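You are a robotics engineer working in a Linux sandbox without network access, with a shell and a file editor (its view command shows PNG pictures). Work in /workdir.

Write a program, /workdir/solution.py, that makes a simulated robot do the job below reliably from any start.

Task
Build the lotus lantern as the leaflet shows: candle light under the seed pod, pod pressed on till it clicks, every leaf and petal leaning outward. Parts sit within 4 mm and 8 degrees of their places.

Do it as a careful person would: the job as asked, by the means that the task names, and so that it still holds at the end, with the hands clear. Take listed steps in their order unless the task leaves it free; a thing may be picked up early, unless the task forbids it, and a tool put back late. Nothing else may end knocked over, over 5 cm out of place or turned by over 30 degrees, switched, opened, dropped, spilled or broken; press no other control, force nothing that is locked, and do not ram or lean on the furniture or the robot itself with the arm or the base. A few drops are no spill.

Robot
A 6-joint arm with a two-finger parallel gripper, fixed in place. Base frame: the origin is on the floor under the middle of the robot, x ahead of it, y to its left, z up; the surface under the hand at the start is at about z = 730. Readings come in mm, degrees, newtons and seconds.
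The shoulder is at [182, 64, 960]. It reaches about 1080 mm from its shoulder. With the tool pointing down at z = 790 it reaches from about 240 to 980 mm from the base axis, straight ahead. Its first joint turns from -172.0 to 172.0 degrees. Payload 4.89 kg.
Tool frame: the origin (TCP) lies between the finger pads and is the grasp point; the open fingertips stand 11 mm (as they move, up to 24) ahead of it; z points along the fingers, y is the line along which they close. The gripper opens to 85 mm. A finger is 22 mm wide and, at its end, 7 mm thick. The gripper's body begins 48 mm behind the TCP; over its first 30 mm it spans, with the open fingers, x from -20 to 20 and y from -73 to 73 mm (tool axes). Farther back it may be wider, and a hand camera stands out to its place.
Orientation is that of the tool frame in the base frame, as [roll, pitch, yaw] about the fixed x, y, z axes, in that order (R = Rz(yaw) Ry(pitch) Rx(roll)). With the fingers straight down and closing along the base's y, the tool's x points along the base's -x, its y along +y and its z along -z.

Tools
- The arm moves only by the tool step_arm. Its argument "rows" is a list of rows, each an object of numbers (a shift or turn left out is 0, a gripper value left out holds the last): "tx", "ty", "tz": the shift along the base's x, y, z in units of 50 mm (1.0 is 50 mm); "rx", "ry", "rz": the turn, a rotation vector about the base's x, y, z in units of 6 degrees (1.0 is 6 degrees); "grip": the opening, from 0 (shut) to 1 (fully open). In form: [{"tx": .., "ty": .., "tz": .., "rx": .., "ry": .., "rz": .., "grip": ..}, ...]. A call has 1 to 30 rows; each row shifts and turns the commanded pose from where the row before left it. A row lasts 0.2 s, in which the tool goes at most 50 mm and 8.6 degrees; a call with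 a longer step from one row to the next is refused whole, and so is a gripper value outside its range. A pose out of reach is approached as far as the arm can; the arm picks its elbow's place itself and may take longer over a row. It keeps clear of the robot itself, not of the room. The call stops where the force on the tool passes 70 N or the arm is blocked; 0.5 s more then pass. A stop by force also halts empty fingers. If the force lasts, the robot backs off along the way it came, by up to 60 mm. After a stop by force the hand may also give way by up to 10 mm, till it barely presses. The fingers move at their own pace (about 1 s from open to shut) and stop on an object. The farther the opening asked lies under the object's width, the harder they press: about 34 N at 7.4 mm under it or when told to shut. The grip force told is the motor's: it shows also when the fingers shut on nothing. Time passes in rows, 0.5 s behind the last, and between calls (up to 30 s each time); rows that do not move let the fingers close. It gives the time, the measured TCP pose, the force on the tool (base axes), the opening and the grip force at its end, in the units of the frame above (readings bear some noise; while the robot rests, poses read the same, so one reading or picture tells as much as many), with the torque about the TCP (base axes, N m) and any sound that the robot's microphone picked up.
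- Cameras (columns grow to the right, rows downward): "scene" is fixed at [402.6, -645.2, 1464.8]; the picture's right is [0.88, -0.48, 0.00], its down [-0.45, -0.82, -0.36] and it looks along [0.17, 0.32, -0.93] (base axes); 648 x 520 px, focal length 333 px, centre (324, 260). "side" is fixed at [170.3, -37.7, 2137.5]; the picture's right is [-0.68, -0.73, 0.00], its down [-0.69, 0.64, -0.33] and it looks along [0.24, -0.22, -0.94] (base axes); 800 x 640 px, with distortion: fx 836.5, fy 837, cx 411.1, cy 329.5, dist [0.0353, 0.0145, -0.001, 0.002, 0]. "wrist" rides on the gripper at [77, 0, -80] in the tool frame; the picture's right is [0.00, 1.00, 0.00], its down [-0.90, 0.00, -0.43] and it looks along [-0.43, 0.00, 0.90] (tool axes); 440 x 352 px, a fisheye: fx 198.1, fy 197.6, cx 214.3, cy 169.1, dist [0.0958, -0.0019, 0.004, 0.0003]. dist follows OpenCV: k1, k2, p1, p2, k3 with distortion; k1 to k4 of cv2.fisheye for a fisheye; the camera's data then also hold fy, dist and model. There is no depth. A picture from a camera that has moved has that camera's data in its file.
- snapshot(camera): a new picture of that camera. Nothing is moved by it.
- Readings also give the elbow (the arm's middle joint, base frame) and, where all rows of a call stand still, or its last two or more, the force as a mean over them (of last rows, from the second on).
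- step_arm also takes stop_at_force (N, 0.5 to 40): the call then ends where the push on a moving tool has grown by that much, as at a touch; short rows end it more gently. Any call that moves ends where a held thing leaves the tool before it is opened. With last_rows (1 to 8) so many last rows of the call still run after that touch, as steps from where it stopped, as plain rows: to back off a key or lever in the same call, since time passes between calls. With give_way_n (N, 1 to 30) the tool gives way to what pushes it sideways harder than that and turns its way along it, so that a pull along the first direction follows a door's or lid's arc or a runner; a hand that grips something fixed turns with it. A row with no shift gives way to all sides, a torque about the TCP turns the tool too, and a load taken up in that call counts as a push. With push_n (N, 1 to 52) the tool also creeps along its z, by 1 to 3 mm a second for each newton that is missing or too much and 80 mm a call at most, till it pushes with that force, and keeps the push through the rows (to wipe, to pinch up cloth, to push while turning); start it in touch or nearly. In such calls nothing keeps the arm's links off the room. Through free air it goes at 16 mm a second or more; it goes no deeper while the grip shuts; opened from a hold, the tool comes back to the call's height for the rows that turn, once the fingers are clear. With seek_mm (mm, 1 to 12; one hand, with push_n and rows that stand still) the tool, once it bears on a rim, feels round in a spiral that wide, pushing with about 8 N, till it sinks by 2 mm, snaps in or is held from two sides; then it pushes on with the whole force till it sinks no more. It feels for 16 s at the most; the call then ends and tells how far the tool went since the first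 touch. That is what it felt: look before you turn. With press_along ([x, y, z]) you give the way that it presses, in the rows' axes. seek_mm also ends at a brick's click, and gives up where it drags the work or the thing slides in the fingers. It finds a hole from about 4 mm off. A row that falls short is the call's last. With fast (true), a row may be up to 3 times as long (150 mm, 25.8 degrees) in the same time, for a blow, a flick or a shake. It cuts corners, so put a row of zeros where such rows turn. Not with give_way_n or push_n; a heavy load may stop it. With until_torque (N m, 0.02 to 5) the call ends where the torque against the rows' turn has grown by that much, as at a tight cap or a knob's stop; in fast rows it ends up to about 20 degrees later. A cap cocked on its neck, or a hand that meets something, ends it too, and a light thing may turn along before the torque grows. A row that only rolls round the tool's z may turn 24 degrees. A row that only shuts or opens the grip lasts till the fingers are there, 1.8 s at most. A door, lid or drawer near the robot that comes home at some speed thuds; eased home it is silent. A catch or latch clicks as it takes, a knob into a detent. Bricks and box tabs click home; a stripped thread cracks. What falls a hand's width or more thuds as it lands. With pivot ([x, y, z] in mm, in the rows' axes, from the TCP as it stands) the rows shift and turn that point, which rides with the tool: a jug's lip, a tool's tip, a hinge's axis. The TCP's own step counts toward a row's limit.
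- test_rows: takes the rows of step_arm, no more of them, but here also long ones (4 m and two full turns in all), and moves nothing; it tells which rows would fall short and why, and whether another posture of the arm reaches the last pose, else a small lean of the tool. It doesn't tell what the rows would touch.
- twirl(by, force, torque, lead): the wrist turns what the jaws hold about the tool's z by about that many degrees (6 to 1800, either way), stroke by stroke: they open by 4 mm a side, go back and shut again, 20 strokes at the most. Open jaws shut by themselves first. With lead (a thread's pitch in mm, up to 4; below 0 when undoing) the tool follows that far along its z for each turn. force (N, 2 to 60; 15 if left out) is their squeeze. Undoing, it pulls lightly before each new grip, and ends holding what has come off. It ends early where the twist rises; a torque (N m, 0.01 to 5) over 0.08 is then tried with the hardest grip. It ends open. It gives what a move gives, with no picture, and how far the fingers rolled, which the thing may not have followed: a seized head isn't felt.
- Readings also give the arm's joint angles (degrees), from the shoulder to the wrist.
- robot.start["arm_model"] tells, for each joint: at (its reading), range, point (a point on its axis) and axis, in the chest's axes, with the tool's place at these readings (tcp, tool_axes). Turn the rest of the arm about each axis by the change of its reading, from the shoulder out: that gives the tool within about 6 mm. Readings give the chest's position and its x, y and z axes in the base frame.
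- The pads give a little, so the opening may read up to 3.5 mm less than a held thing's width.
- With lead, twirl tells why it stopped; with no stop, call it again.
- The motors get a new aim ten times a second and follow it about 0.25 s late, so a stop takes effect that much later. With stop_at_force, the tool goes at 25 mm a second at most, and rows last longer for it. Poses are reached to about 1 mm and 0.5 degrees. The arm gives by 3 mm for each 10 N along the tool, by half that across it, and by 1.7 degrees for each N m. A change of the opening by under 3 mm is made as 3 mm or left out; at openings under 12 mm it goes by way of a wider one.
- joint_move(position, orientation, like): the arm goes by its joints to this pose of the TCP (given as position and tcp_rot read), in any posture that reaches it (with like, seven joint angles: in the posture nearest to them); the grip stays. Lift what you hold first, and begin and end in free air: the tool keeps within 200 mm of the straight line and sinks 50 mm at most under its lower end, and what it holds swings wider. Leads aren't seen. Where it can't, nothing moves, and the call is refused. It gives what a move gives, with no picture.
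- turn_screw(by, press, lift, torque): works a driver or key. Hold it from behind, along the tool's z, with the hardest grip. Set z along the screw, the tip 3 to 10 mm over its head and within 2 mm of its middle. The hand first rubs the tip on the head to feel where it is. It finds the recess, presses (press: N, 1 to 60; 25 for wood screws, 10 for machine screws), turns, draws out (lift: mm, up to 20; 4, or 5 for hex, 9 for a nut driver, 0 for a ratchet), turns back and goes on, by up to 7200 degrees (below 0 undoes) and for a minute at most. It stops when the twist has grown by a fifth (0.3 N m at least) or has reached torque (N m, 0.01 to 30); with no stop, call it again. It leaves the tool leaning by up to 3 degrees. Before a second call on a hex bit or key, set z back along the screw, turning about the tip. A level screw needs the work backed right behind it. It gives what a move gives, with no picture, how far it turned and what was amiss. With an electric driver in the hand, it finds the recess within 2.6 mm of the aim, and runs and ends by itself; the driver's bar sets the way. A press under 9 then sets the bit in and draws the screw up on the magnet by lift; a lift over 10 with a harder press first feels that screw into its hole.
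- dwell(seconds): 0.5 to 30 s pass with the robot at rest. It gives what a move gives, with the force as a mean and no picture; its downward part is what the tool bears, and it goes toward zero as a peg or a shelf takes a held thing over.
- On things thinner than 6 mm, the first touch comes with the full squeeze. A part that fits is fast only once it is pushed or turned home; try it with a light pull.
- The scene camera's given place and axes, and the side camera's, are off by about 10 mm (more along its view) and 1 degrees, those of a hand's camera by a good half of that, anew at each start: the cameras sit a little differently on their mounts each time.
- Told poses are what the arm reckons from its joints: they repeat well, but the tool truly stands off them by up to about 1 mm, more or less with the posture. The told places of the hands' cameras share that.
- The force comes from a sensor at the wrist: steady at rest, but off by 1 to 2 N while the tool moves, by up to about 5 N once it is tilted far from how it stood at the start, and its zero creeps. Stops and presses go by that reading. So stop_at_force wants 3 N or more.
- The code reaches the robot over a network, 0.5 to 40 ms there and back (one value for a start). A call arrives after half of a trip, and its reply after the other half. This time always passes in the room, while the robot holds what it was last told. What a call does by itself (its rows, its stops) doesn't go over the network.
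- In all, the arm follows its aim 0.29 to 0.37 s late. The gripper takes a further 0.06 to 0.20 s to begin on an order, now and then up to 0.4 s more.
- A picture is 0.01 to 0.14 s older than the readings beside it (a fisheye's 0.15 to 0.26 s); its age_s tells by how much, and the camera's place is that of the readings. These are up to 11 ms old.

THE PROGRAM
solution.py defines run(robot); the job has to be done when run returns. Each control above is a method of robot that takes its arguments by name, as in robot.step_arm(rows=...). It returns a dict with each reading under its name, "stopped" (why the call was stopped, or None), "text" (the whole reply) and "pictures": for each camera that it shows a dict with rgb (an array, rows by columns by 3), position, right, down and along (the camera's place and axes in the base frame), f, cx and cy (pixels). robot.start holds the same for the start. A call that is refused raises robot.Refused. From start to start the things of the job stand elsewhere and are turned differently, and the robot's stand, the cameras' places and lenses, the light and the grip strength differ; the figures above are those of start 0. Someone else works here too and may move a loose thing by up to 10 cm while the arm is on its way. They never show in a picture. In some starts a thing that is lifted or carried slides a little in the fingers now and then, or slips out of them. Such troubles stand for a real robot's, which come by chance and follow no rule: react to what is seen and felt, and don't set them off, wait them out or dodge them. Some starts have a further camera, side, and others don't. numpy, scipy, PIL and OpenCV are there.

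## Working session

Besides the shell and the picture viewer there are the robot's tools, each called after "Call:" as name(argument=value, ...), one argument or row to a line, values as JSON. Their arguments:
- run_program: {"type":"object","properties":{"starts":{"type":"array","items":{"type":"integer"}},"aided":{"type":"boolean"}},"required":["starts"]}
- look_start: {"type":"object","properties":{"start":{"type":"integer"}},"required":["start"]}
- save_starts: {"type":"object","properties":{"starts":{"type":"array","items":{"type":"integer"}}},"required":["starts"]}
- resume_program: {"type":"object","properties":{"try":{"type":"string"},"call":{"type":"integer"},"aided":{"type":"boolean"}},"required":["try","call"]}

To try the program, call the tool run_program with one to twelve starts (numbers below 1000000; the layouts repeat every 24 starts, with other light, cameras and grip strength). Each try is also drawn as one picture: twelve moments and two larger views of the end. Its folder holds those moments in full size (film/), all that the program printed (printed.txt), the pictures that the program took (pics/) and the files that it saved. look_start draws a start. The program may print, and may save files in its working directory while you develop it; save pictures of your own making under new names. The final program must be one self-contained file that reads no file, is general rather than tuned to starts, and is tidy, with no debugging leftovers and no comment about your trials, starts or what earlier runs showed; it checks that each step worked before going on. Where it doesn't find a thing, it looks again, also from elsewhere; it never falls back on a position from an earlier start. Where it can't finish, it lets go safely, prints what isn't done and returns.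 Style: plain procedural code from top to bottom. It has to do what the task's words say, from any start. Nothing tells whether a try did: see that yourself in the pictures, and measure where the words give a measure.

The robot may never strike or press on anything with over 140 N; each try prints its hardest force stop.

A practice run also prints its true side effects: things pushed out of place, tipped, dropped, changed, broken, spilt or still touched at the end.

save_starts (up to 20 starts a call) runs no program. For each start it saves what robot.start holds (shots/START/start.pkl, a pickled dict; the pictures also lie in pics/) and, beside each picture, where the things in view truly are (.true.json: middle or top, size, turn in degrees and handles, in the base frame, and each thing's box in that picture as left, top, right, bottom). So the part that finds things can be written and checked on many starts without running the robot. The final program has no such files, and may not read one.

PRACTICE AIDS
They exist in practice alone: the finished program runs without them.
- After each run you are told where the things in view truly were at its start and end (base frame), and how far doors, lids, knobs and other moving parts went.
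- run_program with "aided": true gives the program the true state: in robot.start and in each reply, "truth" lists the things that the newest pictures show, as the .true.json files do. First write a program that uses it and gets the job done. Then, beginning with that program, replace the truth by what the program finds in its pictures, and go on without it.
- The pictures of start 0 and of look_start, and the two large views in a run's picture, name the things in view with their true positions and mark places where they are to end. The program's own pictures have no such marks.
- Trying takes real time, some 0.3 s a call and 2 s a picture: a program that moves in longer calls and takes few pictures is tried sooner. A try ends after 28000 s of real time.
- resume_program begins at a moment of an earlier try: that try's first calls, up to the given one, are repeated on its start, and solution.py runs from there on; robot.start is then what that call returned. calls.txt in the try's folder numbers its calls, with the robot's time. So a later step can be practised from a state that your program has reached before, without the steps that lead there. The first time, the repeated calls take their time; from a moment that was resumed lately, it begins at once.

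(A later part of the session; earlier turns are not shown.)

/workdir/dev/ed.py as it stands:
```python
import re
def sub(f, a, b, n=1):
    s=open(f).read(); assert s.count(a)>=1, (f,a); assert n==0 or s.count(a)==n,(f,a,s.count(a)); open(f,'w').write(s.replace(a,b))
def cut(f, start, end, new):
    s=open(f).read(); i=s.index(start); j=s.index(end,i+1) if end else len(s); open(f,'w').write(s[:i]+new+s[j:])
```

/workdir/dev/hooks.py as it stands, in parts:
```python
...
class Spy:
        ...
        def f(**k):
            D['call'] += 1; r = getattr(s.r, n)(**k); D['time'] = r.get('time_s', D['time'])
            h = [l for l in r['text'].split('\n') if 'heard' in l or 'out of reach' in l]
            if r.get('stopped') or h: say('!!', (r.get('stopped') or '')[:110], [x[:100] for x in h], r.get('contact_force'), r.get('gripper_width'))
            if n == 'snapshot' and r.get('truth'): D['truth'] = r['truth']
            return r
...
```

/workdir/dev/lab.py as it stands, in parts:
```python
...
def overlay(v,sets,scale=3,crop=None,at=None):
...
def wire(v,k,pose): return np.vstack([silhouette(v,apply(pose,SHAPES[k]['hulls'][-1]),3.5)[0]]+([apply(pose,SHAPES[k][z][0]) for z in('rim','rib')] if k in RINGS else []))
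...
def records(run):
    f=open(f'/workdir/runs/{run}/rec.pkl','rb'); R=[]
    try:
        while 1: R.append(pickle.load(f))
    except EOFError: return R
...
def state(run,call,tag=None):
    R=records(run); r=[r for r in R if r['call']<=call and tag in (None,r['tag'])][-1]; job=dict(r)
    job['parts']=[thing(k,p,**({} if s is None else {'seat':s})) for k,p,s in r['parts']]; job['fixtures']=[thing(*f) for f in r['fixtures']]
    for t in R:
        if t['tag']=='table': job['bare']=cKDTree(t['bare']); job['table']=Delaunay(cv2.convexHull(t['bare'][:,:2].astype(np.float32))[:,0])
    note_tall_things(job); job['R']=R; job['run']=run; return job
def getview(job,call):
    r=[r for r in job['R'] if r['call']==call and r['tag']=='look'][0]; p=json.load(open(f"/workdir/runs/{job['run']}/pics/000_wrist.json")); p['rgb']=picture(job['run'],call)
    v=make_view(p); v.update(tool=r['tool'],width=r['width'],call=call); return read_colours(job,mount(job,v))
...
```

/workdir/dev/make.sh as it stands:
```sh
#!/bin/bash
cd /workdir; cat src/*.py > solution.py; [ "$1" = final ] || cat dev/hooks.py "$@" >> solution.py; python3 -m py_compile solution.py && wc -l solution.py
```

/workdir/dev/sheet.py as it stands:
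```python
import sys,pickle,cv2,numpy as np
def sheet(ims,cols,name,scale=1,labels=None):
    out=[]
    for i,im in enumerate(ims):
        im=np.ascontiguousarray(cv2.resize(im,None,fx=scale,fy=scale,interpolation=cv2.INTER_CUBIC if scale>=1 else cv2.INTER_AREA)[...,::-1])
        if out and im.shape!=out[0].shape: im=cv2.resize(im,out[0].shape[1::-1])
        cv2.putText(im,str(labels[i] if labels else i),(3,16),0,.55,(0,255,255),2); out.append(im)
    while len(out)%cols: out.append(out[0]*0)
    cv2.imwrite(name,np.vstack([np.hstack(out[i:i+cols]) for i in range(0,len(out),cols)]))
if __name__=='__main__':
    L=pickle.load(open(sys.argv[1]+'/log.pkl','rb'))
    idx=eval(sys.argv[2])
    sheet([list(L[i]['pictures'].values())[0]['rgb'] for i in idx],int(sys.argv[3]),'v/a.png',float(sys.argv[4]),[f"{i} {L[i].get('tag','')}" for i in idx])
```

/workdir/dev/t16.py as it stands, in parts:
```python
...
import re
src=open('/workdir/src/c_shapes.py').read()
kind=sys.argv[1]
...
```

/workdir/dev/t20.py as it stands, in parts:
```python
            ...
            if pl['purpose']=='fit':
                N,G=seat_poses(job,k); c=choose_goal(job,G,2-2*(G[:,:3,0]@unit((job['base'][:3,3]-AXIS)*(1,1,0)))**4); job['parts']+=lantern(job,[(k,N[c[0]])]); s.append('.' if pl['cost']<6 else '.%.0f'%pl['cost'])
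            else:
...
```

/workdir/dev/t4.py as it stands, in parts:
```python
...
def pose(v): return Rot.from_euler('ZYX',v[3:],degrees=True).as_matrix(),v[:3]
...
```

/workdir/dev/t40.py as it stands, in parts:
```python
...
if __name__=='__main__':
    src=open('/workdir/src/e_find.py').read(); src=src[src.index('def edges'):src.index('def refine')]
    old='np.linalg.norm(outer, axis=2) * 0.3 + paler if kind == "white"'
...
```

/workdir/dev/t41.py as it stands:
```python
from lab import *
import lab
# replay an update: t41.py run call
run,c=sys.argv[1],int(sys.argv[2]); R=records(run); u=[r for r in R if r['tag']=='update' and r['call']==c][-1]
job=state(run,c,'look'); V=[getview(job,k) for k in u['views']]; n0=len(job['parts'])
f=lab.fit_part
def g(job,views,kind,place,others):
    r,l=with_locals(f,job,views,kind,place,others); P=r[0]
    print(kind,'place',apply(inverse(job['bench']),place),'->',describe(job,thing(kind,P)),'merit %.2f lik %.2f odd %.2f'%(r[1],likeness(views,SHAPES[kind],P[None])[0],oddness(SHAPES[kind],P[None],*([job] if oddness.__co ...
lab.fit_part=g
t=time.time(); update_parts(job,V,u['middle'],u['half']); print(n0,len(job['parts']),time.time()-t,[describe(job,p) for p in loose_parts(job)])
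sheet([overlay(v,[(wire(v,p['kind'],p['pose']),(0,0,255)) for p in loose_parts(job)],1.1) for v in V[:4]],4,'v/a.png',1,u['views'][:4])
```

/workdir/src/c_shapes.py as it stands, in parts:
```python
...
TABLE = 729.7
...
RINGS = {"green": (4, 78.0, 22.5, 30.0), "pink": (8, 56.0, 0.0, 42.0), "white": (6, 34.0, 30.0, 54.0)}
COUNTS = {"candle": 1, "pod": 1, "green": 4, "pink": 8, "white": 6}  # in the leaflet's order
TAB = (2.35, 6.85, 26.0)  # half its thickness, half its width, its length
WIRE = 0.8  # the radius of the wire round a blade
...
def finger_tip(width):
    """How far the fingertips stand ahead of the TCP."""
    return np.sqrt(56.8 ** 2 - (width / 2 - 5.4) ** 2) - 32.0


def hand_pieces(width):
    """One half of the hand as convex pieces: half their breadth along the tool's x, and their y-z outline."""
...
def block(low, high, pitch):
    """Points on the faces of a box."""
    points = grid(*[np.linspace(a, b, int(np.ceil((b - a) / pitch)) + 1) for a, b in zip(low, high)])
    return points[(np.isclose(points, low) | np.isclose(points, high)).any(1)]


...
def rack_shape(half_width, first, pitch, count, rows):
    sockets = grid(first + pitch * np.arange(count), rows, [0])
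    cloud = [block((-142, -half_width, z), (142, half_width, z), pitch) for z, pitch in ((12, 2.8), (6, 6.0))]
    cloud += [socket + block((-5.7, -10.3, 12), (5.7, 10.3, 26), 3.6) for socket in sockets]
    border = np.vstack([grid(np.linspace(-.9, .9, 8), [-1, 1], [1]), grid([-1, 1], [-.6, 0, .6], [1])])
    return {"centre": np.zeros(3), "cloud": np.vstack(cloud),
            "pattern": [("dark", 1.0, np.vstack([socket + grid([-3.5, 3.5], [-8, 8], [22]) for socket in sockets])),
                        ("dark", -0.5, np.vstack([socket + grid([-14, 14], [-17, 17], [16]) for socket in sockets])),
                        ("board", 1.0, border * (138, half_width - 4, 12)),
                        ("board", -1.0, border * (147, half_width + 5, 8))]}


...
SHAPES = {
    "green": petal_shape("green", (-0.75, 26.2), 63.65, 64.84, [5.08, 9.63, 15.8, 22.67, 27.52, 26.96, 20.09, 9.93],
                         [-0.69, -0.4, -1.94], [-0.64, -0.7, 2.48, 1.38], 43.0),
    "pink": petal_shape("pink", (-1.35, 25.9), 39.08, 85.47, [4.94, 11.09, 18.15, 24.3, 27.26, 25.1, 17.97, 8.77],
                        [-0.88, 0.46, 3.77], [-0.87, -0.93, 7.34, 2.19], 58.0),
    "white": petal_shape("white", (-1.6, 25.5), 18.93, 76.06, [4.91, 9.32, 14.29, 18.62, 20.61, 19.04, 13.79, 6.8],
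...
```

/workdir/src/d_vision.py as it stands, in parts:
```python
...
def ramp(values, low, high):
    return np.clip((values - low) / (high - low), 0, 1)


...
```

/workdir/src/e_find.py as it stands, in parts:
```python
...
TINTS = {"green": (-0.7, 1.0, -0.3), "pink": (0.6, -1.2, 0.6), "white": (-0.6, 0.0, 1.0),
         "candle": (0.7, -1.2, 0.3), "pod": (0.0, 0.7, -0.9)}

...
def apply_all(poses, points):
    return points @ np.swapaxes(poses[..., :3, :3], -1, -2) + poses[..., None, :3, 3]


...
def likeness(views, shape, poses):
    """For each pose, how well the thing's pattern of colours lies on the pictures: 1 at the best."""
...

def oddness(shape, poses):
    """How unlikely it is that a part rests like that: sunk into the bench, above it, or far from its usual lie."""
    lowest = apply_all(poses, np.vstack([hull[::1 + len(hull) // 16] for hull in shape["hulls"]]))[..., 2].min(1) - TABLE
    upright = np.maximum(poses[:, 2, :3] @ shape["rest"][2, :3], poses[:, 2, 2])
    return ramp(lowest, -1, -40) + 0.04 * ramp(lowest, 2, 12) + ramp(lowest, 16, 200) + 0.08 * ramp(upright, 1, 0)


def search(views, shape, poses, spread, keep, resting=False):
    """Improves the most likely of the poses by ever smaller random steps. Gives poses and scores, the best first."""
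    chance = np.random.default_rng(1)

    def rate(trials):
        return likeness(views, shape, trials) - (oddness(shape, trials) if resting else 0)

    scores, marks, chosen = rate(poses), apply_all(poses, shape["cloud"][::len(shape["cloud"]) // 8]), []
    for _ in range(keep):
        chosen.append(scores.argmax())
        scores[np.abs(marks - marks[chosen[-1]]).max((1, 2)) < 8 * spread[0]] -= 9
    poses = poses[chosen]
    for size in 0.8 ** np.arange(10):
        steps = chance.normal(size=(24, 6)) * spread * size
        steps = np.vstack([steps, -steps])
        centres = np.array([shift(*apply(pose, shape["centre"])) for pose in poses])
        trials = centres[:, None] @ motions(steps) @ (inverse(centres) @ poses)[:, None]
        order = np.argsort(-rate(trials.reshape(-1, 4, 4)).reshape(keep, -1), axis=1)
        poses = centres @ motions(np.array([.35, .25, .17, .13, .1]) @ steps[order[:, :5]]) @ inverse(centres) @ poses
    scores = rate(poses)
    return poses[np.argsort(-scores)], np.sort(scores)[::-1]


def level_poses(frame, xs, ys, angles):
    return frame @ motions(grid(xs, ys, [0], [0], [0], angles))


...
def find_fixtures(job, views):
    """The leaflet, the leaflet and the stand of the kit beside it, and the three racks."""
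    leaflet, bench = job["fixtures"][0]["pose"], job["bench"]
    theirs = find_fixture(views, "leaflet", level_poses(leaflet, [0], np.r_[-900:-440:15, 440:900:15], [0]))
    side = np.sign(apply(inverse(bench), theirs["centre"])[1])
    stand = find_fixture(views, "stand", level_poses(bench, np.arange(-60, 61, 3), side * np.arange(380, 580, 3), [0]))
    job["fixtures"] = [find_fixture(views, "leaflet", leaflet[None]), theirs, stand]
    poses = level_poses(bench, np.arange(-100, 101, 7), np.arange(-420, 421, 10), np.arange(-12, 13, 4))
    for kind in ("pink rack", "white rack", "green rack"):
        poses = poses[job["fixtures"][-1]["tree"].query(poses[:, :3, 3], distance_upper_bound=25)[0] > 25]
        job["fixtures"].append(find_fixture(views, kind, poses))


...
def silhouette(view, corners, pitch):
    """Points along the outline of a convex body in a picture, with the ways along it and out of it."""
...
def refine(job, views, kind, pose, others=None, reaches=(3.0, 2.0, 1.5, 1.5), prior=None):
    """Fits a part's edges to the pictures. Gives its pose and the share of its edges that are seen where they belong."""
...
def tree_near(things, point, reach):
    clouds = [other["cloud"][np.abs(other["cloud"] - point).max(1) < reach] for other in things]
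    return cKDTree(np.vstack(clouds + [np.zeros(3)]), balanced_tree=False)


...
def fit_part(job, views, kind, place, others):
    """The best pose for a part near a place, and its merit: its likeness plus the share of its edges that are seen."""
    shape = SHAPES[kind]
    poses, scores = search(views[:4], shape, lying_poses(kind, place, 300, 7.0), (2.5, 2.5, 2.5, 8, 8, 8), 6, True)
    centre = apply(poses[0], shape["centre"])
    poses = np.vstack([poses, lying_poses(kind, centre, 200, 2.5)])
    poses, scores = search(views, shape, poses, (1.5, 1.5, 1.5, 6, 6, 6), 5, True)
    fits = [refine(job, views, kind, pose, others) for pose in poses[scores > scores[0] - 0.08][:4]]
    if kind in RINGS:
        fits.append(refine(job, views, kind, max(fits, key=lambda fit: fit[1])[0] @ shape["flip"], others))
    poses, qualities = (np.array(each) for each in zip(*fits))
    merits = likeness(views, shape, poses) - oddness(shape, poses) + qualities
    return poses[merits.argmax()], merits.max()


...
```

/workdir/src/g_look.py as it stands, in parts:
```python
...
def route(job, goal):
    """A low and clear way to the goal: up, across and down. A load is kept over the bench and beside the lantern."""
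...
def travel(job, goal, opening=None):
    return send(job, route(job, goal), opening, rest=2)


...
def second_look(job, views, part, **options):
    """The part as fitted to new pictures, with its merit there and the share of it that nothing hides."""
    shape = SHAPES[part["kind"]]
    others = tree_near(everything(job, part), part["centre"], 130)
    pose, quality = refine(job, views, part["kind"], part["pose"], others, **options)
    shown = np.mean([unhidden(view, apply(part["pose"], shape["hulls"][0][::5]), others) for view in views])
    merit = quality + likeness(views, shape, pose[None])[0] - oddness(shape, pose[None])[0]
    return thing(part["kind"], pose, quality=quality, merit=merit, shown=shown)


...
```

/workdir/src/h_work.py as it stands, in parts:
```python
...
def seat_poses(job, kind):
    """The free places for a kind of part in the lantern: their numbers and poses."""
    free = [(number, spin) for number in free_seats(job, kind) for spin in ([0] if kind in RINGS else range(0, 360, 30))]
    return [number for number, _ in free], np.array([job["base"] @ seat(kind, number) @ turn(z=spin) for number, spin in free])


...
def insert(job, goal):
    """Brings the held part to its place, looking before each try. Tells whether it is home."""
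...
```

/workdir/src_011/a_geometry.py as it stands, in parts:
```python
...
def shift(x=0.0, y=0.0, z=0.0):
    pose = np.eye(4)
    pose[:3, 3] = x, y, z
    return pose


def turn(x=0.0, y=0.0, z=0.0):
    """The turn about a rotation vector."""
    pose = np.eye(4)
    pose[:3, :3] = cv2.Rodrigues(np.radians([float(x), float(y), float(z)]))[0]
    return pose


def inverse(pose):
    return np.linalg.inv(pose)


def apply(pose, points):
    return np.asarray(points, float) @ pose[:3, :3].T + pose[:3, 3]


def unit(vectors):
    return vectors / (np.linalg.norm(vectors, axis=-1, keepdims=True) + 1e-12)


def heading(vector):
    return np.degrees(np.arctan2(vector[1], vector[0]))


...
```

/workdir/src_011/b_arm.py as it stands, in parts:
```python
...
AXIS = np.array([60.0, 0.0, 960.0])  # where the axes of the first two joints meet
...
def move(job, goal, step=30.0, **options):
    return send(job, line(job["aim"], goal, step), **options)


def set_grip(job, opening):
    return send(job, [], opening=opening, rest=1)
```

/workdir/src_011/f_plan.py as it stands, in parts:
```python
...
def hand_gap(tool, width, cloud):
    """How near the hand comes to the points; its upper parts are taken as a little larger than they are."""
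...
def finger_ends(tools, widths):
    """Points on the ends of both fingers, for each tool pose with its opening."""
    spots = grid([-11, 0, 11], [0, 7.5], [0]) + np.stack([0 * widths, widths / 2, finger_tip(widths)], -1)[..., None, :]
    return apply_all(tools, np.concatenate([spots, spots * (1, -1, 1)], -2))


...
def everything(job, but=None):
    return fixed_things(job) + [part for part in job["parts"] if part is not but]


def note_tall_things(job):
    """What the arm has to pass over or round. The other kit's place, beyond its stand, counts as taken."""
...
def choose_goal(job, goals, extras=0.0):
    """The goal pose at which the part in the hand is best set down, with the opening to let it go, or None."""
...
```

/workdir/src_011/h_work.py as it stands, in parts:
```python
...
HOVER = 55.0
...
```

View /workdir/v/a.png

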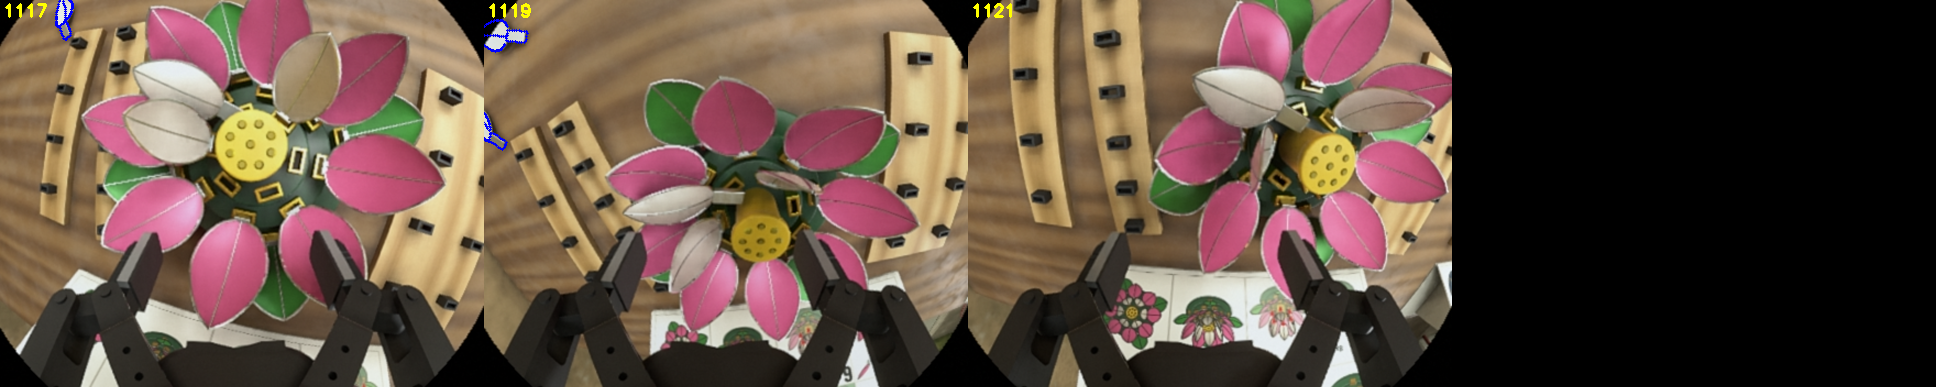

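```bash
cd /workdir && cat > /tmp/p5.py <<'E'
import sys; sys.path.insert(0,'dev')
from ed import *
cut('src/e_find.py','def oddness','def search','''def oddness(shape, poses, base):
    """How unlikely it is that a part rests like that: sunk into the bench, in the air beside the lantern, or oddly tipped."""
    lowest = apply_all(poses, np.vstack([hull[::1 + len(hull) // 16] for hull in shape["hulls"]]))[..., 2].min(1) - TABLE
    upright = np.maximum(poses[:, 2, :3] @ shape["rest"][2, :3], poses[:, 2, 2])
    aside = ramp(np.linalg.norm(poses[:, :2, 3] - base[:2, 3], axis=1), 120, 170)
    return ramp(lowest, -1, -40) + 0.04 * ramp(lowest, 2, 12) + aside * ramp(lowest, 16, 200) + 0.08 * ramp(upright, 1, 0)


''')
sub('src/e_find.py','keep, resting=False):','keep, base=None):')
sub('src/e_find.py','(oddness(shape, trials) if resting else 0)','(0 if base is None else oddness(shape, trials, base))')
sub('src/e_find.py',', 6, True)',', 6, job["base"])')
sub('src/e_find.py',', 5, True)',', 5, job["base"])')
sub('src/e_find.py','oddness(shape, poses) + qual','oddness(shape, poses, job["base"]) + qual')
sub('src/g_look.py','oddness(shape, pose[None])','oddness(shape, pose[None], job["base"])')
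sub('dev/t41.py','*([job] if oddness.__code__.co_argcount>2 else [])',"job['base']")
E
python3 /tmp/p5.py; python3 dev/t41.py 011_start247 1155;  python3 dev/t41.py 011_start247 1121
```

```text
white place [-37.97 -61.79  88.23] -> white(-34,-59,z77 r704 roll16) merit 0.99 lik 0.43 odd 0.11 [0.39 0.67]
white place [-31.97 -55.79  61.23] -> white(-34,-58,z77 r704 roll-16) merit 0.71 lik 0.36 odd 0.05 [0.4  0.43 0.35]
white place [-37.97 -79.79  72.23] -> white(-26,-78,z59 r722 roll-16) merit 0.63 lik 0.26 odd 0.01 [0.39 0.32 0.39 0.41 0.29]
white place [-37.97 -37.79  72.23] -> white(-27,-39,z58 r699 roll-3) merit 0.59 lik 0.24 odd 0.01 [0.34 0.36 0.39 0.31 0.36]
white place [-25.97 -73.79  50.23] -> white(-25,-79,z58 r723 roll-16) merit 0.59 lik 0.17 odd 0.01 [0.42 0.25 0.26 0.26 0.25]
white place [-37.97 -61.79  88.23] -> white(-34,-59,z77 r704 roll16) merit 0.99 lik 0.43 odd 0.11 [0.39 0.67]
white place [196.03  88.21  88.23] -> white(219,89,z57 r869 roll-4) merit 0.63 lik 0.29 odd 0.02 [0.32 0.35 0.37 0.29 0.36]
white place [196.03 -31.79  50.23] -> white(191,-52,z43 r895 roll11) merit 0.51 lik 0.28 odd 0.03 [0.26 0.19 0.25 0.24 0.14]
white place [196.03  70.21  72.23] -> white(201,77,z56 r855 roll16) merit 0.58 lik 0.24 odd 0.01 [0.29 0.25 0.35 0.28 0.24]
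white place [184.03 -37.79  72.23] -> white(188,-55,z50 r894 roll5) merit 0.52 lik 0.27 odd 0.00 [0.25 0.28 0.25 0.27 0.24]
19 20 2.298731565475464 ['white(-205,-361,z6 r815 roll-2)', 'white(-295,-261,z5 r684 roll-2)', 'white(-400,-209,z5 r593 roll-1)', 'white(-34,-59,z77 r704 roll16)']
white place [-38.48 -68.32  72.23] -> white(-35,-59,z77 r704 roll16) merit 1.22 lik 0.57 odd 0.11 [0.5  0.46 0.77]
19 20 0.16165900230407715 ['white(-204,-362,z6 r815 roll0)', 'white(-295,-261,z6 r684 roll2)', 'white(-400,-210,z7 r594 roll-1)', 'white(-35,-59,z77 r704 roll16)']
```

```bash
cd /workdir && cat > dev/t42.py <<'E'
from lab import *
import re
# every hold: grip geometry and what became of it
rows=[]
for run in sorted(os.path.basename(d) for p in sys.argv[1:] for d in glob.glob('/workdir/runs/%s_start*'%p)):
    T=[r for r in records(run) if r['tag']=='task']; B=re.split(r'(?m)^(?=.*TASK)',open(f'/workdir/runs/{run}/out.txt').read())[1:]
    for r,b in zip(T,B):
        pl=r['plan']; k,P=r['part']
        if 'held' not in pl or k not in RINGS or ' take ' not in b or r['call']>2400: continue
        g=apply(pl['held'],SHAPES[k]['grip']); depth=finger_tip(pl['width'])-g[2]
        lost=re.search(r'(\d+) +\d+ +!! stopped in row (\d+): the held',b); tk=re.search(r'take (\w+) w (\S+)',b)
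        rows.append((k,pl['purpose'],pl['width']>20,round(depth,1),round(g[0],1),re.search(r' (t-?\d+T?) m',b)[1],round(np.degrees(np.arcsin(pl['held'][2,1]))),run[-3:],r['call'],tk[1],tk[2],lost and (int(lost[1])-r['call'],int(lost[2]))))
for r in sorted(rows,key=str):
    if r[-1] or r[-3]=='False' or (r[0]=='white' and r[1]=='fit'): print(*r)
print(len(rows))
E
python3 dev/t42.py 011 010 | cut -c1-100 | awk '{printf "%s | ", $0; if (NR%2==0) print ""}'
```

```text
green carry True 3.0 -0.0 t7 33 259 421 False 14.9 (6, 1) | green carry True 7.0 -6.0 t13 39 259 388 False 8.9 None | 
pink carry False 2.2 -46.6 t60 0 247 345 False None None | pink carry False 2.2 46.6 t60T 0 247 369 False None None | 
pink carry True 2.5 -14.0 t27 0 261 135 False 14.1 (5, 1) | pink carry True 2.5 -14.0 t36 0 249 1214 True 54.2 (9, 6) | 
pink carry True 2.5 -14.0 t60T 0 247 381 False 12.8 (5, 1) | pink carry True 2.5 14.0 t84 0 261 724 False 11.6 (5, 1) | 
pink carry True 3.3 0.0 t68 0 260 880 True 54.7 (9, 5) | pink carry True 5.0 13.3 t68 0 247 154 False None None | 
pink carry True 5.0 13.3 t92T 0 247 135 False 0.0 None | pink fit True 3.3 4.0 t36 0 249 1295 False 55.0 (7, 5) | 
pink fit True 3.3 4.0 t36 0 249 1329 True 55.0 (20, 3) | pink fit True 4.2 -5.5 t44T 0 249 1312 False 55.0 (7, 5) | 
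pink fit True 4.2 -5.5 t44T 0 260 1015 True 54.7 (9, 8) | white carry False -0.6 -44.3 t76 0 247 224 False 14.0 (7, 1) | 
white carry False 7.1 -44.3 t68 0 249 250 False 14.0 (8, 4) | white carry True 2.5 -13.3 t84T 0 246 321 False 0.0 (5, 1) | 
white carry True 3.0 -6.0 t52 -5 256 1152 False None None | white carry True 3.3 0.0 t68 0 243 1312 False 40.3 (6, 3) | 
white carry True 4.1 -14.0 t108 8 rt0 143 False 0.0 None | white carry True 4.2 -4.0 t76T 0 256 357 False None None | 
white carry True 4.2 -4.0 t76T 0 256 381 False None None | white carry True 4.2 4.0 t76 0 256 369 False None None | 
white carry True 4.2 4.0 t76 0 256 393 False None None | white carry True 5.4 -14.0 t108 -8 243 381 False 10.0 None | 
white carry True 5.4 14.0 t108T -8 243 426 False 3.3 (5, 1) | white fit True 2.5 -5.5 t11 0 247 1490 True 40.8 None | 
white fit True 2.5 -7.0 t20 0 243 1273 True 40.7 None | white fit True 2.5 -7.0 t20 0 247 1530 True 40.8 None | 
white fit True 2.5 -7.0 t20 0 247 1816 True 40.8 None | white fit True 2.5 -7.0 t20 0 247 2218 True 40.8 None | 
white fit True 2.5 -7.0 t27 0 260 1450 True 40.6 None | white fit True 2.5 -7.0 t60T 0 247 1105 True 40.8 (9, 18) | 
white fit True 2.5 4.0 t36T 0 247 1200 True 40.8 None | white fit True 2.5 4.0 t36T 0 247 2028 True 40.8 (85, 15) | 
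white fit True 2.5 4.0 t36T 0 249 1914 True 41.0 None | white fit True 2.5 4.0 t36T 0 256 1226 True 40.9 None | 
white fit True 2.5 4.0 t36T 0 260 1570 True 40.6 None | white fit True 2.5 4.0 t36T 0 261 1036 True 40.9 None | 
white fit True 2.5 5.5 t27T 0 261 999 True 40.9 None | white fit True 2.5 5.5 t36T 0 246 995 True 40.7 None | 
white fit True 2.5 5.5 t36T 0 247 1296 True 40.8 None | white fit True 2.5 5.5 t36T 0 247 1388 True 40.8 None | 
white fit True 2.5 5.5 t36T 0 247 1624 True 40.8 None | white fit True 2.5 5.5 t36T 0 247 1912 True 40.8 None | 
white fit True 2.5 5.5 t36T 0 247 2127 True 40.8 None | white fit True 2.5 7.0 t27T 0 246 1066 True 40.7 None | 
white fit True 2.5 7.0 t27T 0 249 1953 True 41.0 (9, 19) | white fit True 2.5 7.0 t27T 0 249 1990 True 41.0 None | 
white fit True 2.5 7.0 t27T 0 249 2274 True 41.0 None | white fit True 2.5 7.0 t27T 0 256 1109 True 40.9 (9, 18) | 
white fit True 2.5 7.0 t27T 0 256 1184 True 40.9 None | white fit True 2.5 7.0 t36T 0 243 1327 True 40.7 None | 
white fit True 3.3 -7.0 t20 0 243 1215 True 40.7 None | white fit True 3.3 -7.0 t27 0 243 1175 True 40.7 None | 
white fit True 3.3 -7.0 t27 0 249 1836 True 41.0 None | white fit True 3.3 5.5 t44T 0 246 958 True 40.7 None | 
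white fit True 3.3 5.5 t44T 0 247 1161 True 40.8 None | white fit True 3.3 7.0 t27T 0 249 2087 True 41.0 None | 
white fit True 3.3 7.0 t27T 0 261 1157 True 40.9 None | white fit True 3.3 7.0 t36T 0 243 1135 True 40.7 None | 
white fit True 3.3 7.0 t44T 0 243 1095 True 40.7 None | white fit True 4.2 -5.5 t27 0 256 1016 True 40.9 None | 
white fit True 4.2 -5.5 t27 0 256 978 True 40.9 None | white fit True 4.2 -5.5 t27 0 260 1100 True 40.6 None | 
white fit True 4.2 -7.0 t11 0 247 1719 True 40.8 None | white fit True 4.2 -7.0 t11 0 247 2317 True 40.8 None | 
white fit True 4.2 -7.0 t11 0 260 1510 True 40.6 None | white fit True 4.2 -7.0 t27 0 246 919 True 40.7 None | 
white fit True 4.2 -7.0 t27 0 256 939 True 40.9 None | white fit True 4.2 -7.0 t27 0 260 1374 True 40.6 None | 
white fit True 4.2 -7.0 t27 0 261 922 True 40.9 None | white fit True 4.2 4.0 t52T 0 246 880 True 40.7 None | 
white fit True 4.2 5.5 t36T 0 249 1875 True 41.0 None | white fit True 4.2 5.5 t36T 0 256 1054 True 40.9 None | 
white fit True 4.2 5.5 t36T 0 260 1139 True 40.6 None | white fit True 4.2 5.5 t44T 0 247 1033 True 40.8 None | 
white fit True 4.2 5.5 t44T 0 249 1798 True 41.0 None | white fit True 4.2 5.5 t44T 0 260 1414 True 40.6 None | 
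white fit True 4.2 5.5 t44T 0 261 883 True 40.9 None | white fit True 4.2 5.5 t44T 0 261 961 True 40.9 None | 
white fit True 5.8 4.0 t43T -7 249 1448 True 39.8 (192, 4) | white fit True 6.7 -4.0 t27 -7 249 1682 True 40.2 None | 
white fit True 7.0 0.0 t52T 0 247 1068 True 40.8 None | 260 | 
```

```bash
cd /workdir && for a in 256:1118 249:1962 247:1114 260:889 260:1024 249:1223 247:2113; do s=${a%:*}; c=${a#*:}; grep -E "^ *$c[ :.]" runs/011_start$s/calls.txt | cut -c1-200; done; cat > /tmp/x.py <<'E'
import sys; sys.path.insert(0,'/workdir/dev')
from lab import *
import lab
for s,c,row in (('256',1118,18),('249',1962,19),('247',1114,18),('260',1024,8)):
    run='011_start'+s; job=state(run,c-1,'load'); T=state(run,c,'task'); k,P=T['part']
    job['parts']=[p for p in job['parts'] if not np.allclose(p['pose'],P)]; note_tall_things(job)
    numbers, goals = seat_poses(job, k)
    choice = choose_goal(job, goals, 2 - 2 * (goals[:, :3, 0] @ unit((job["base"][:3, 3] - AXIS) * (1, 1, 0))) ** 4)
    R=route(job,shift(z=HOVER)@goals[choice[0]]@inverse(job['load'][1]))
    print(s,len(R),[ (int(np.linalg.norm(t[:2,3]-job['base'][:2,3])),int(t[2,3]-TABLE)) for t in R[row-4:]])
E
python3 /tmp/x.py; python3 - <<'E'
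import subprocess,re
exec(open('/workdir/dev/t42.py').read().replace("from lab import *","import sys; sys.path.insert(0,'/workdir/dev'); sys.argv=['','011','010']\nfrom lab import *").split('for r in sorted(rows')[0])
import collections
C=collections.defaultdict(lambda:[0,0])
for r in rows:
    if r[2]: key=(r[0],int(round(r[3])),'far' if abs(r[4])>10 else 'edge' if abs(r[4])>5 else 'mid')
    else: key=(r[0],'tab')
    C[key][0]+=1; C[key][1]+=bool(r[-1] or r[-3]=='False')
print(sorted(C.items(),key=str))
E
```

```text
1118 1652.3 s step_arm
1962 2706.6 s step_arm
1114 1707.8 s step_arm
889 1395.0 s step_arm
1024 1609.5 s step_arm
1223 1687.2 s step_arm
2113 2983.6 s step_arm
256 25 [(248, 231), (227, 231), (202, 231), (173, 231), (142, 231), (109, 231), (75, 231), (43, 231), (31, 231), (31, 197), (31, 164)]
249 31 [(307, 201), (294, 201), (280, 201), (264, 201), (246, 201), (226, 201), (204, 201), (181, 201), (156, 201), (129, 201), (103, 201), (75, 201), (50, 201), (31, 201), (31, 182), (31, 164)]
247 16 [(33, 199), (33, 166)]
260 22 [(336, 116), (320, 118), (305, 120), (289, 122), (274, 124), (258, 126), (243, 128), (227, 130), (212, 132), (196, 134), (181, 136), (166, 138), (150, 140), (135, 142), (119, 144), (104, 146), (89, 148), (73, 150)]
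[(('green', 'tab'), [2, 0]), (('green', 3, 'edge'), [1, 0]), (('green', 3, 'mid'), [1, 1]), (('green', 4, 'edge'), [1, 0]), (('green', 6, 'mid'), [4, 0]), (('green', 7, 'edge'), [1, 1]), (('green', 7, 'mid'), [35, 0]), (('green', 8, 'mid'), [1, 0]), (('pink', 'tab'), [11, 2]), (('pink', 2, 'far'), [6, 4]), (('pink', 2, 'mid'), [3, 0]), (('pink', 3, 'edge'), [3, 0]), (('pink', 3, 'mid'), [8, 3]), (('pink', 4, 'edge'), [13, 2]), (('pink', 4, 'mid'), [7, 0]), (('pink', 5, 'far'), [2, 2]), (('pink', 6, 'edge'), [5, 0]), (('pink', 6, 'mid'), [27, 0]), (('pink', 7, 'mid'), [10, 0]), (('pink', 8, 'mid'), [2, 0]), (('white', 'tab'), [21, 2]), (('white', 2, 'edge'), [22, 3]), (('white', 2, 'far'), [1, 1]), (('white', 2, 'mid'), [6, 1]), (('white', 3, 'edge'), [16, 1]), (('white', 3, 'mid'), [3, 1]), (('white', 4, 'edge'), [21, 0]), (('white', 4, 'far'), [1, 1]), (('white', 4, 'mid'), [12, 4]), (('white', 5, 'far'), [3, 2]), (('white', 6, 'mid'), [9, 1]), (('white', 7, 'mid'), [2, 0])]
```

```bash
cd /workdir && cat > dev/t43.py <<'E'
from lab import *
# approach pictures with the planned finger ends and the fixtures
ims=[];N=[]
for a in sys.argv[1:]:
    run,c=a.split(':'); c=int(c); run='011_start'+run if len(run)==3 else run
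    job=state(run,c,'task'); pl=job['plan']; c2=[r['call'] for r in job['R'] if r['tag']=='look' and r['call']>job['call']][0]; v=getview(job,c2)
    F=np.vstack([f['cloud'][::2] for f in job['fixtures']]); F=F[np.linalg.norm(F-pl['tool'][:3,3],axis=1)<110]
    ims.append(overlay(v,[(F,(0,255,255)),(wire(v,*job['part']),(0,0,255)),(finger_ends(pl['tool'],np.array(pl['opening'])),(255,0,0))],2.2,(480,440))); N.append(a)
    print(a,finger_ends(pl['tool'],np.array(pl['opening']))[:,2].min()-TABLE)
sheet(ims,4,'v/a.png',1,N)
E
python3 dev/t43.py 256:219 256:357 256:1152 247:345
```

```text
256:219 0.7999999999999545
256:357 1.0457748051355793
256:1152 4.415379448380122
247:345 15.607647759497695
```

View /workdir/v/a.png

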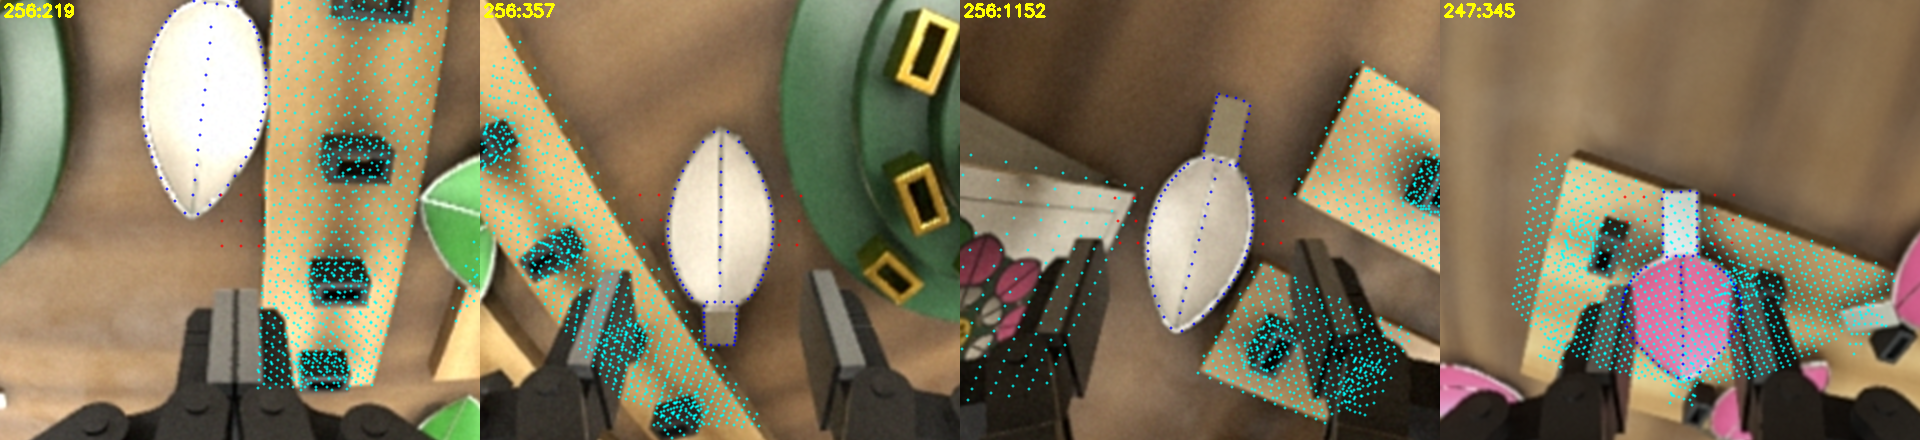

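```bash
cd /workdir && cat > /tmp/p6.py <<'E'
import sys; sys.path.insert(0,'dev')
from ed import *
sub('src/c_shapes.py','''    return {"centre": np.zeros(3), "cloud": np.vstack(cloud),
''','''    return {"centre": np.zeros(3), "cloud": np.vstack(cloud),
            "hulls": [socket + block((-5.7, -10.3, 12), (5.7, 10.3, 26), 30) for socket in sockets],
''')
sub('src/e_find.py','''"pod": (0.0, 0.7, -0.9)}''','''"pod": (0.0, 0.7, -0.9)} | dict.fromkeys(RACKS, (-0.2, 0.0, 0.0))''')
sub('src/e_find.py','''for kind in ("pink rack", "white rack", "green rack"):''','''for kind in RACKS:''')
sub('src/c_shapes.py','''TAB = (2.35''','''RACKS = "pink rack", "white rack", "green rack"
TAB = (2.35''')
E
python3 /tmp/p6.py; cat > dev/t44.py <<'E'
from lab import *
ims=[];N=[]
for a in sys.argv[1:]:
    run,c=a.split(':'); c=int(c); run='011_start'+run if len(run)==3 else run
    u=[r for r in records(run) if r['tag']=='update' and r['call']<=c][-1]; job=state(run,u['call']); V=[getview(job,k) for k in u['views']]
    f=min([f for f in job['fixtures'] if f['kind'] in RACKS],key=lambda f:f['tree'].query(u['middle'])[0]); k=f['kind']; sh=SHAPES[k]
    others=tree_near(job['parts'],f['centre'],200); pr=np.diag([.3,.3,99,99,99,.5])
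    P,S=search(V,sh,level_poses(f['pose'],np.arange(-30,31,6),np.arange(-30,31,6),np.arange(-10,11,2.5)),(2,2,0,0,0,1),3)
    out=[]
    for p in (f['pose'],P[0]):
        q,ql=refine(job,V,k,p,others,(4.,3.,2.,1.5),pr); d=inverse(f['pose'])@q; out.append('%s %.1f q%.2f lik%.2f'%(d[:2,3],heading(d[:3,0]),ql,likeness(V,sh,q[None])[0]))
    print(a,k,'lik0 %.2f'%likeness(V,sh,f['pose'][None])[0],*out)
    hw=sh['cloud'][:,1].max(); B=sh['cloud'][(sh['cloud'][:,2]==12)&((abs(sh['cloud'][:,0])==142)|(abs(sh['cloud'][:,1])==hw))]
    for v in V[:1]:
        w=lambda P: np.vstack([apply(P,B)]+[silhouette(v,apply(P,h),3)[0] for h in sh['hulls']])
        ims.append(overlay(v,[(w(f['pose']),(0,0,255)),(w(q),(0,255,0))],2.2,(620,500),u['middle'])); N.append(a)
sheet(ims,3,'v/a.png',1,N)
E
python3 dev/t44.py 256:219 256:357 256:1152 247:345 247:154 246:1300
```

```text
256:219 white rack lik0 0.28 [0.42 0.31] -0.1 q0.60 lik0.29 [0.42 0.31] -0.1 q0.60 lik0.29
256:357 white rack lik0 0.43 [-0.24 -1.15] -0.2 q0.61 lik0.43 [-0.24 -1.15] -0.2 q0.61 lik0.43
256:1152 white rack lik0 0.26 [-1.49 -1.11] -0.3 q0.64 lik0.27 [-1.48 -1.12] -0.4 q0.64 lik0.27
247:345 pink rack lik0 0.03 [1.22 1.66] -0.6 q0.08 lik0.06 [11.47  1.05] -0.9 q0.73 lik0.25
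247:154 pink rack lik0 0.03 [1.65 1.85] -0.8 q0.11 lik0.10 [11.1   1.65] -0.8 q0.64 lik0.31
246:1300 white rack lik0 -0.01 [-0.86 -3.96] 0.5 q0.24 lik0.04 [ -1.64 -17.28] -5.8 q0.62 lik0.18
```

View /workdir/v/a.png

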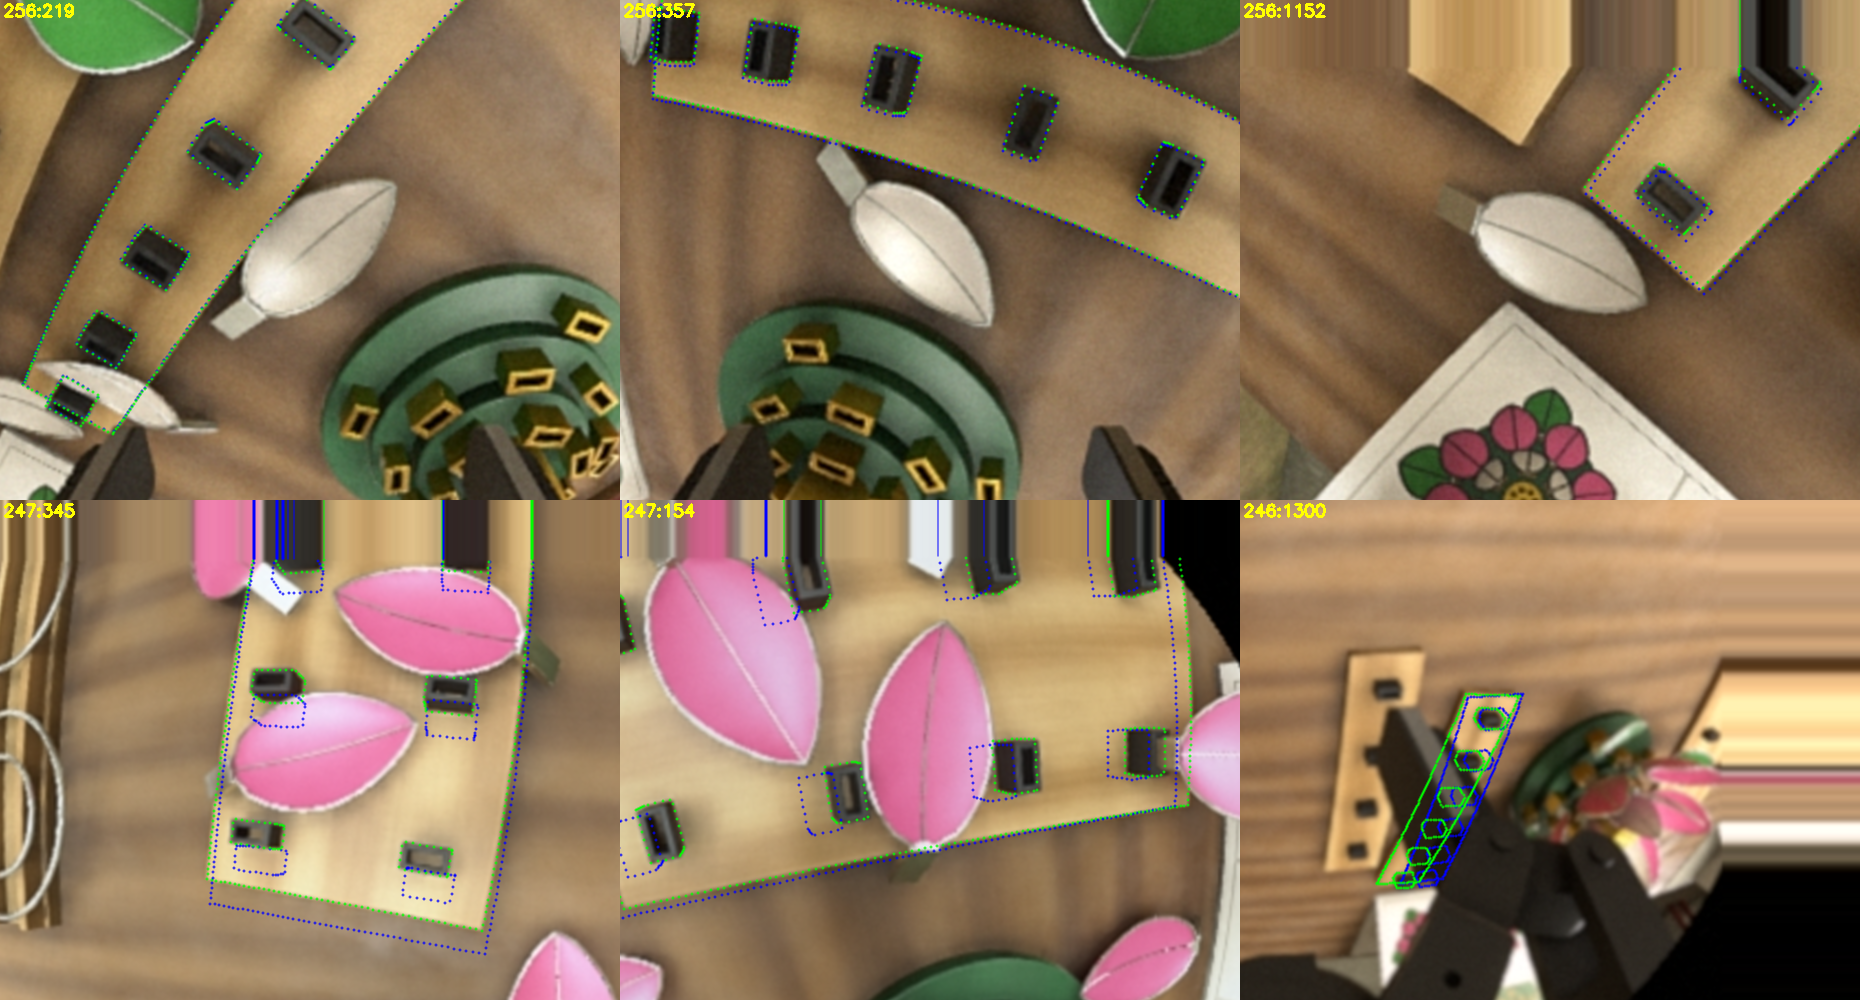

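```bash
cd /workdir && cat > dev/t45.py <<'E'
from lab import *
ims=[]
for run,c in (('011_start256',221),('011_start256',359),('011_start256',1154)):
    job=state(run,c); v=getview(job,c); v['rgb']=np.clip(255*(v['rgb']/255.)**.55,0,255).astype(np.uint8); S=[]
    for half,o in hand_pieces(v['width'])[:3]:
        L=np.vstack([np.linspace(a,b,int(np.linalg.norm(a-b)/1.5)+2) for a,b in zip(o,np.roll(o,-1,0))])
        S.append((apply(v['tool'],np.c_[np.full(len(L),half),L]),(255,0,0)))
    ims.append(overlay(v,S,4,(640,560),apply(v['tool'],(10,v['width']/3,-5))))
    T=state(run,c,'task'); pl=T['plan']; tool=pl['tool']
    for t in everything(T):
        if t['tree'].query(tool[:3,3])[0]<100:
            out=[]
            import lab
            hp=lab.hand_pieces
            for i in range(5):
                lab.hand_pieces=lambda w: [hp(w)[i]]; out.append(hand_gap(tool,pl['opening'],t['cloud']))
            lab.hand_pieces=hp
            if min(out)<8: print(c,t['kind'],np.array(out))
sheet(ims,3,'v/a.png',1,[1,2,3])
E
python3 dev/t45.py; grep -E "^ *(36[0-3]|22[2-7]) " runs/011_start256/calls.txt
```

```text
221 white rack [ 1.56  6.09 15.   15.   15.  ]
221 white [ 2.68  7.98 15.   15.   15.  ]
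359 white rack [ 1.3  11.33 15.   15.   15.  ]
359 base [ 1.9   2.89 13.27  7.08 15.  ]
359 white [ 3.11 13.11 15.   15.   15.  ]
1154 leaflet [ 0.78  4.73 12.04  8.29 15.  ]
1154 white rack [ 4.75  8.64 11.48 15.   15.  ]
1154 green rack [ 4.34 15.   15.   15.   15.  ]
1154 white [ 4.7  13.79 15.   15.   15.  ]
222 326.9 s step_arm
223 328.2 s step_arm
224 329.4 s step_arm
225 330.6 s step_arm
226 331.9 s step_arm
227 334.1 s step_arm
360 552.3 s step_arm
361 554.2 s step_arm
362 555.1 s step_arm
363 557.5 s step_arm
```

View /workdir/v/a.png

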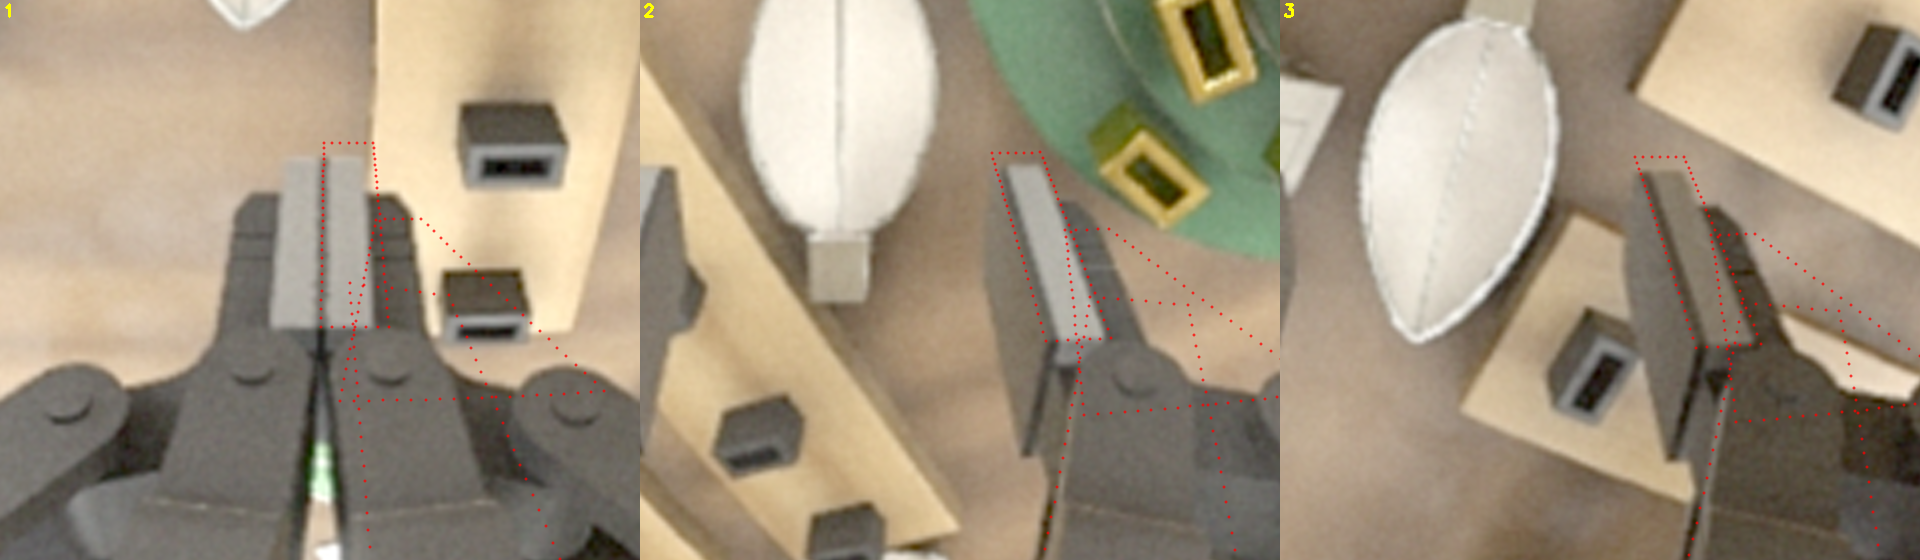

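```bash
cd /workdir && cat > dev/e7.py <<'E'


def build(job):
    base = job['base']
    best = max(range(4), key=lambda k: min(p['tree'].query(apply(base @ turn(z=67.5 + 90 * k), (105, 0, 5)))[0] for p in job['parts'] + job['fixtures']))
    frame = base @ turn(z=67.5 + 90 * best)
    for width, spin, us in ((0, 90, (3, 6.5, 7.5, 8.5, 10, 11.5, 12.5, 13.5, 15, 17, 22)), (0, 270, (6.5, 7.5, 8.5, 11.5, 13.5)), (0, 45, (12, 13, 14, 15, 16.5)), (47, 90, (3, 6.5, 7.5, 8.5, 11.5, 13.5, 16, 20))):
        def at(u, h): return frame @ shift(89 + width / 2 + u, 0, h + finger_tip(width)) @ turn(z=spin) @ turn(x=180)
        travel(job, at(us[0], 60), width); set_grip(job, width); h = 18; res = []
        for u in us:
            move(job, at(u, 21), 10, rest=3); zero = job['force']; h = min(h + 2.5, 18)
            while h > -3:
                move(job, at(u, h), 3, rest=2); f = job['force'] - zero
                if np.linalg.norm(f) > 2.2: break
                h -= 0.8
            res.append((u, round(float(job['tool'][2, 3] - finger_tip(width) - 730), 1), np.round(f @ frame[:3, :3], 1).tolist()))
            move(job, at(u, 21), 10)
        print(width, round(job['width'], 1), spin, res)
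        move(job, at(us[-1], 60), 10)
    return False
E
dev/make.sh dev/e7.py
```

```text
1990 solution.py
```

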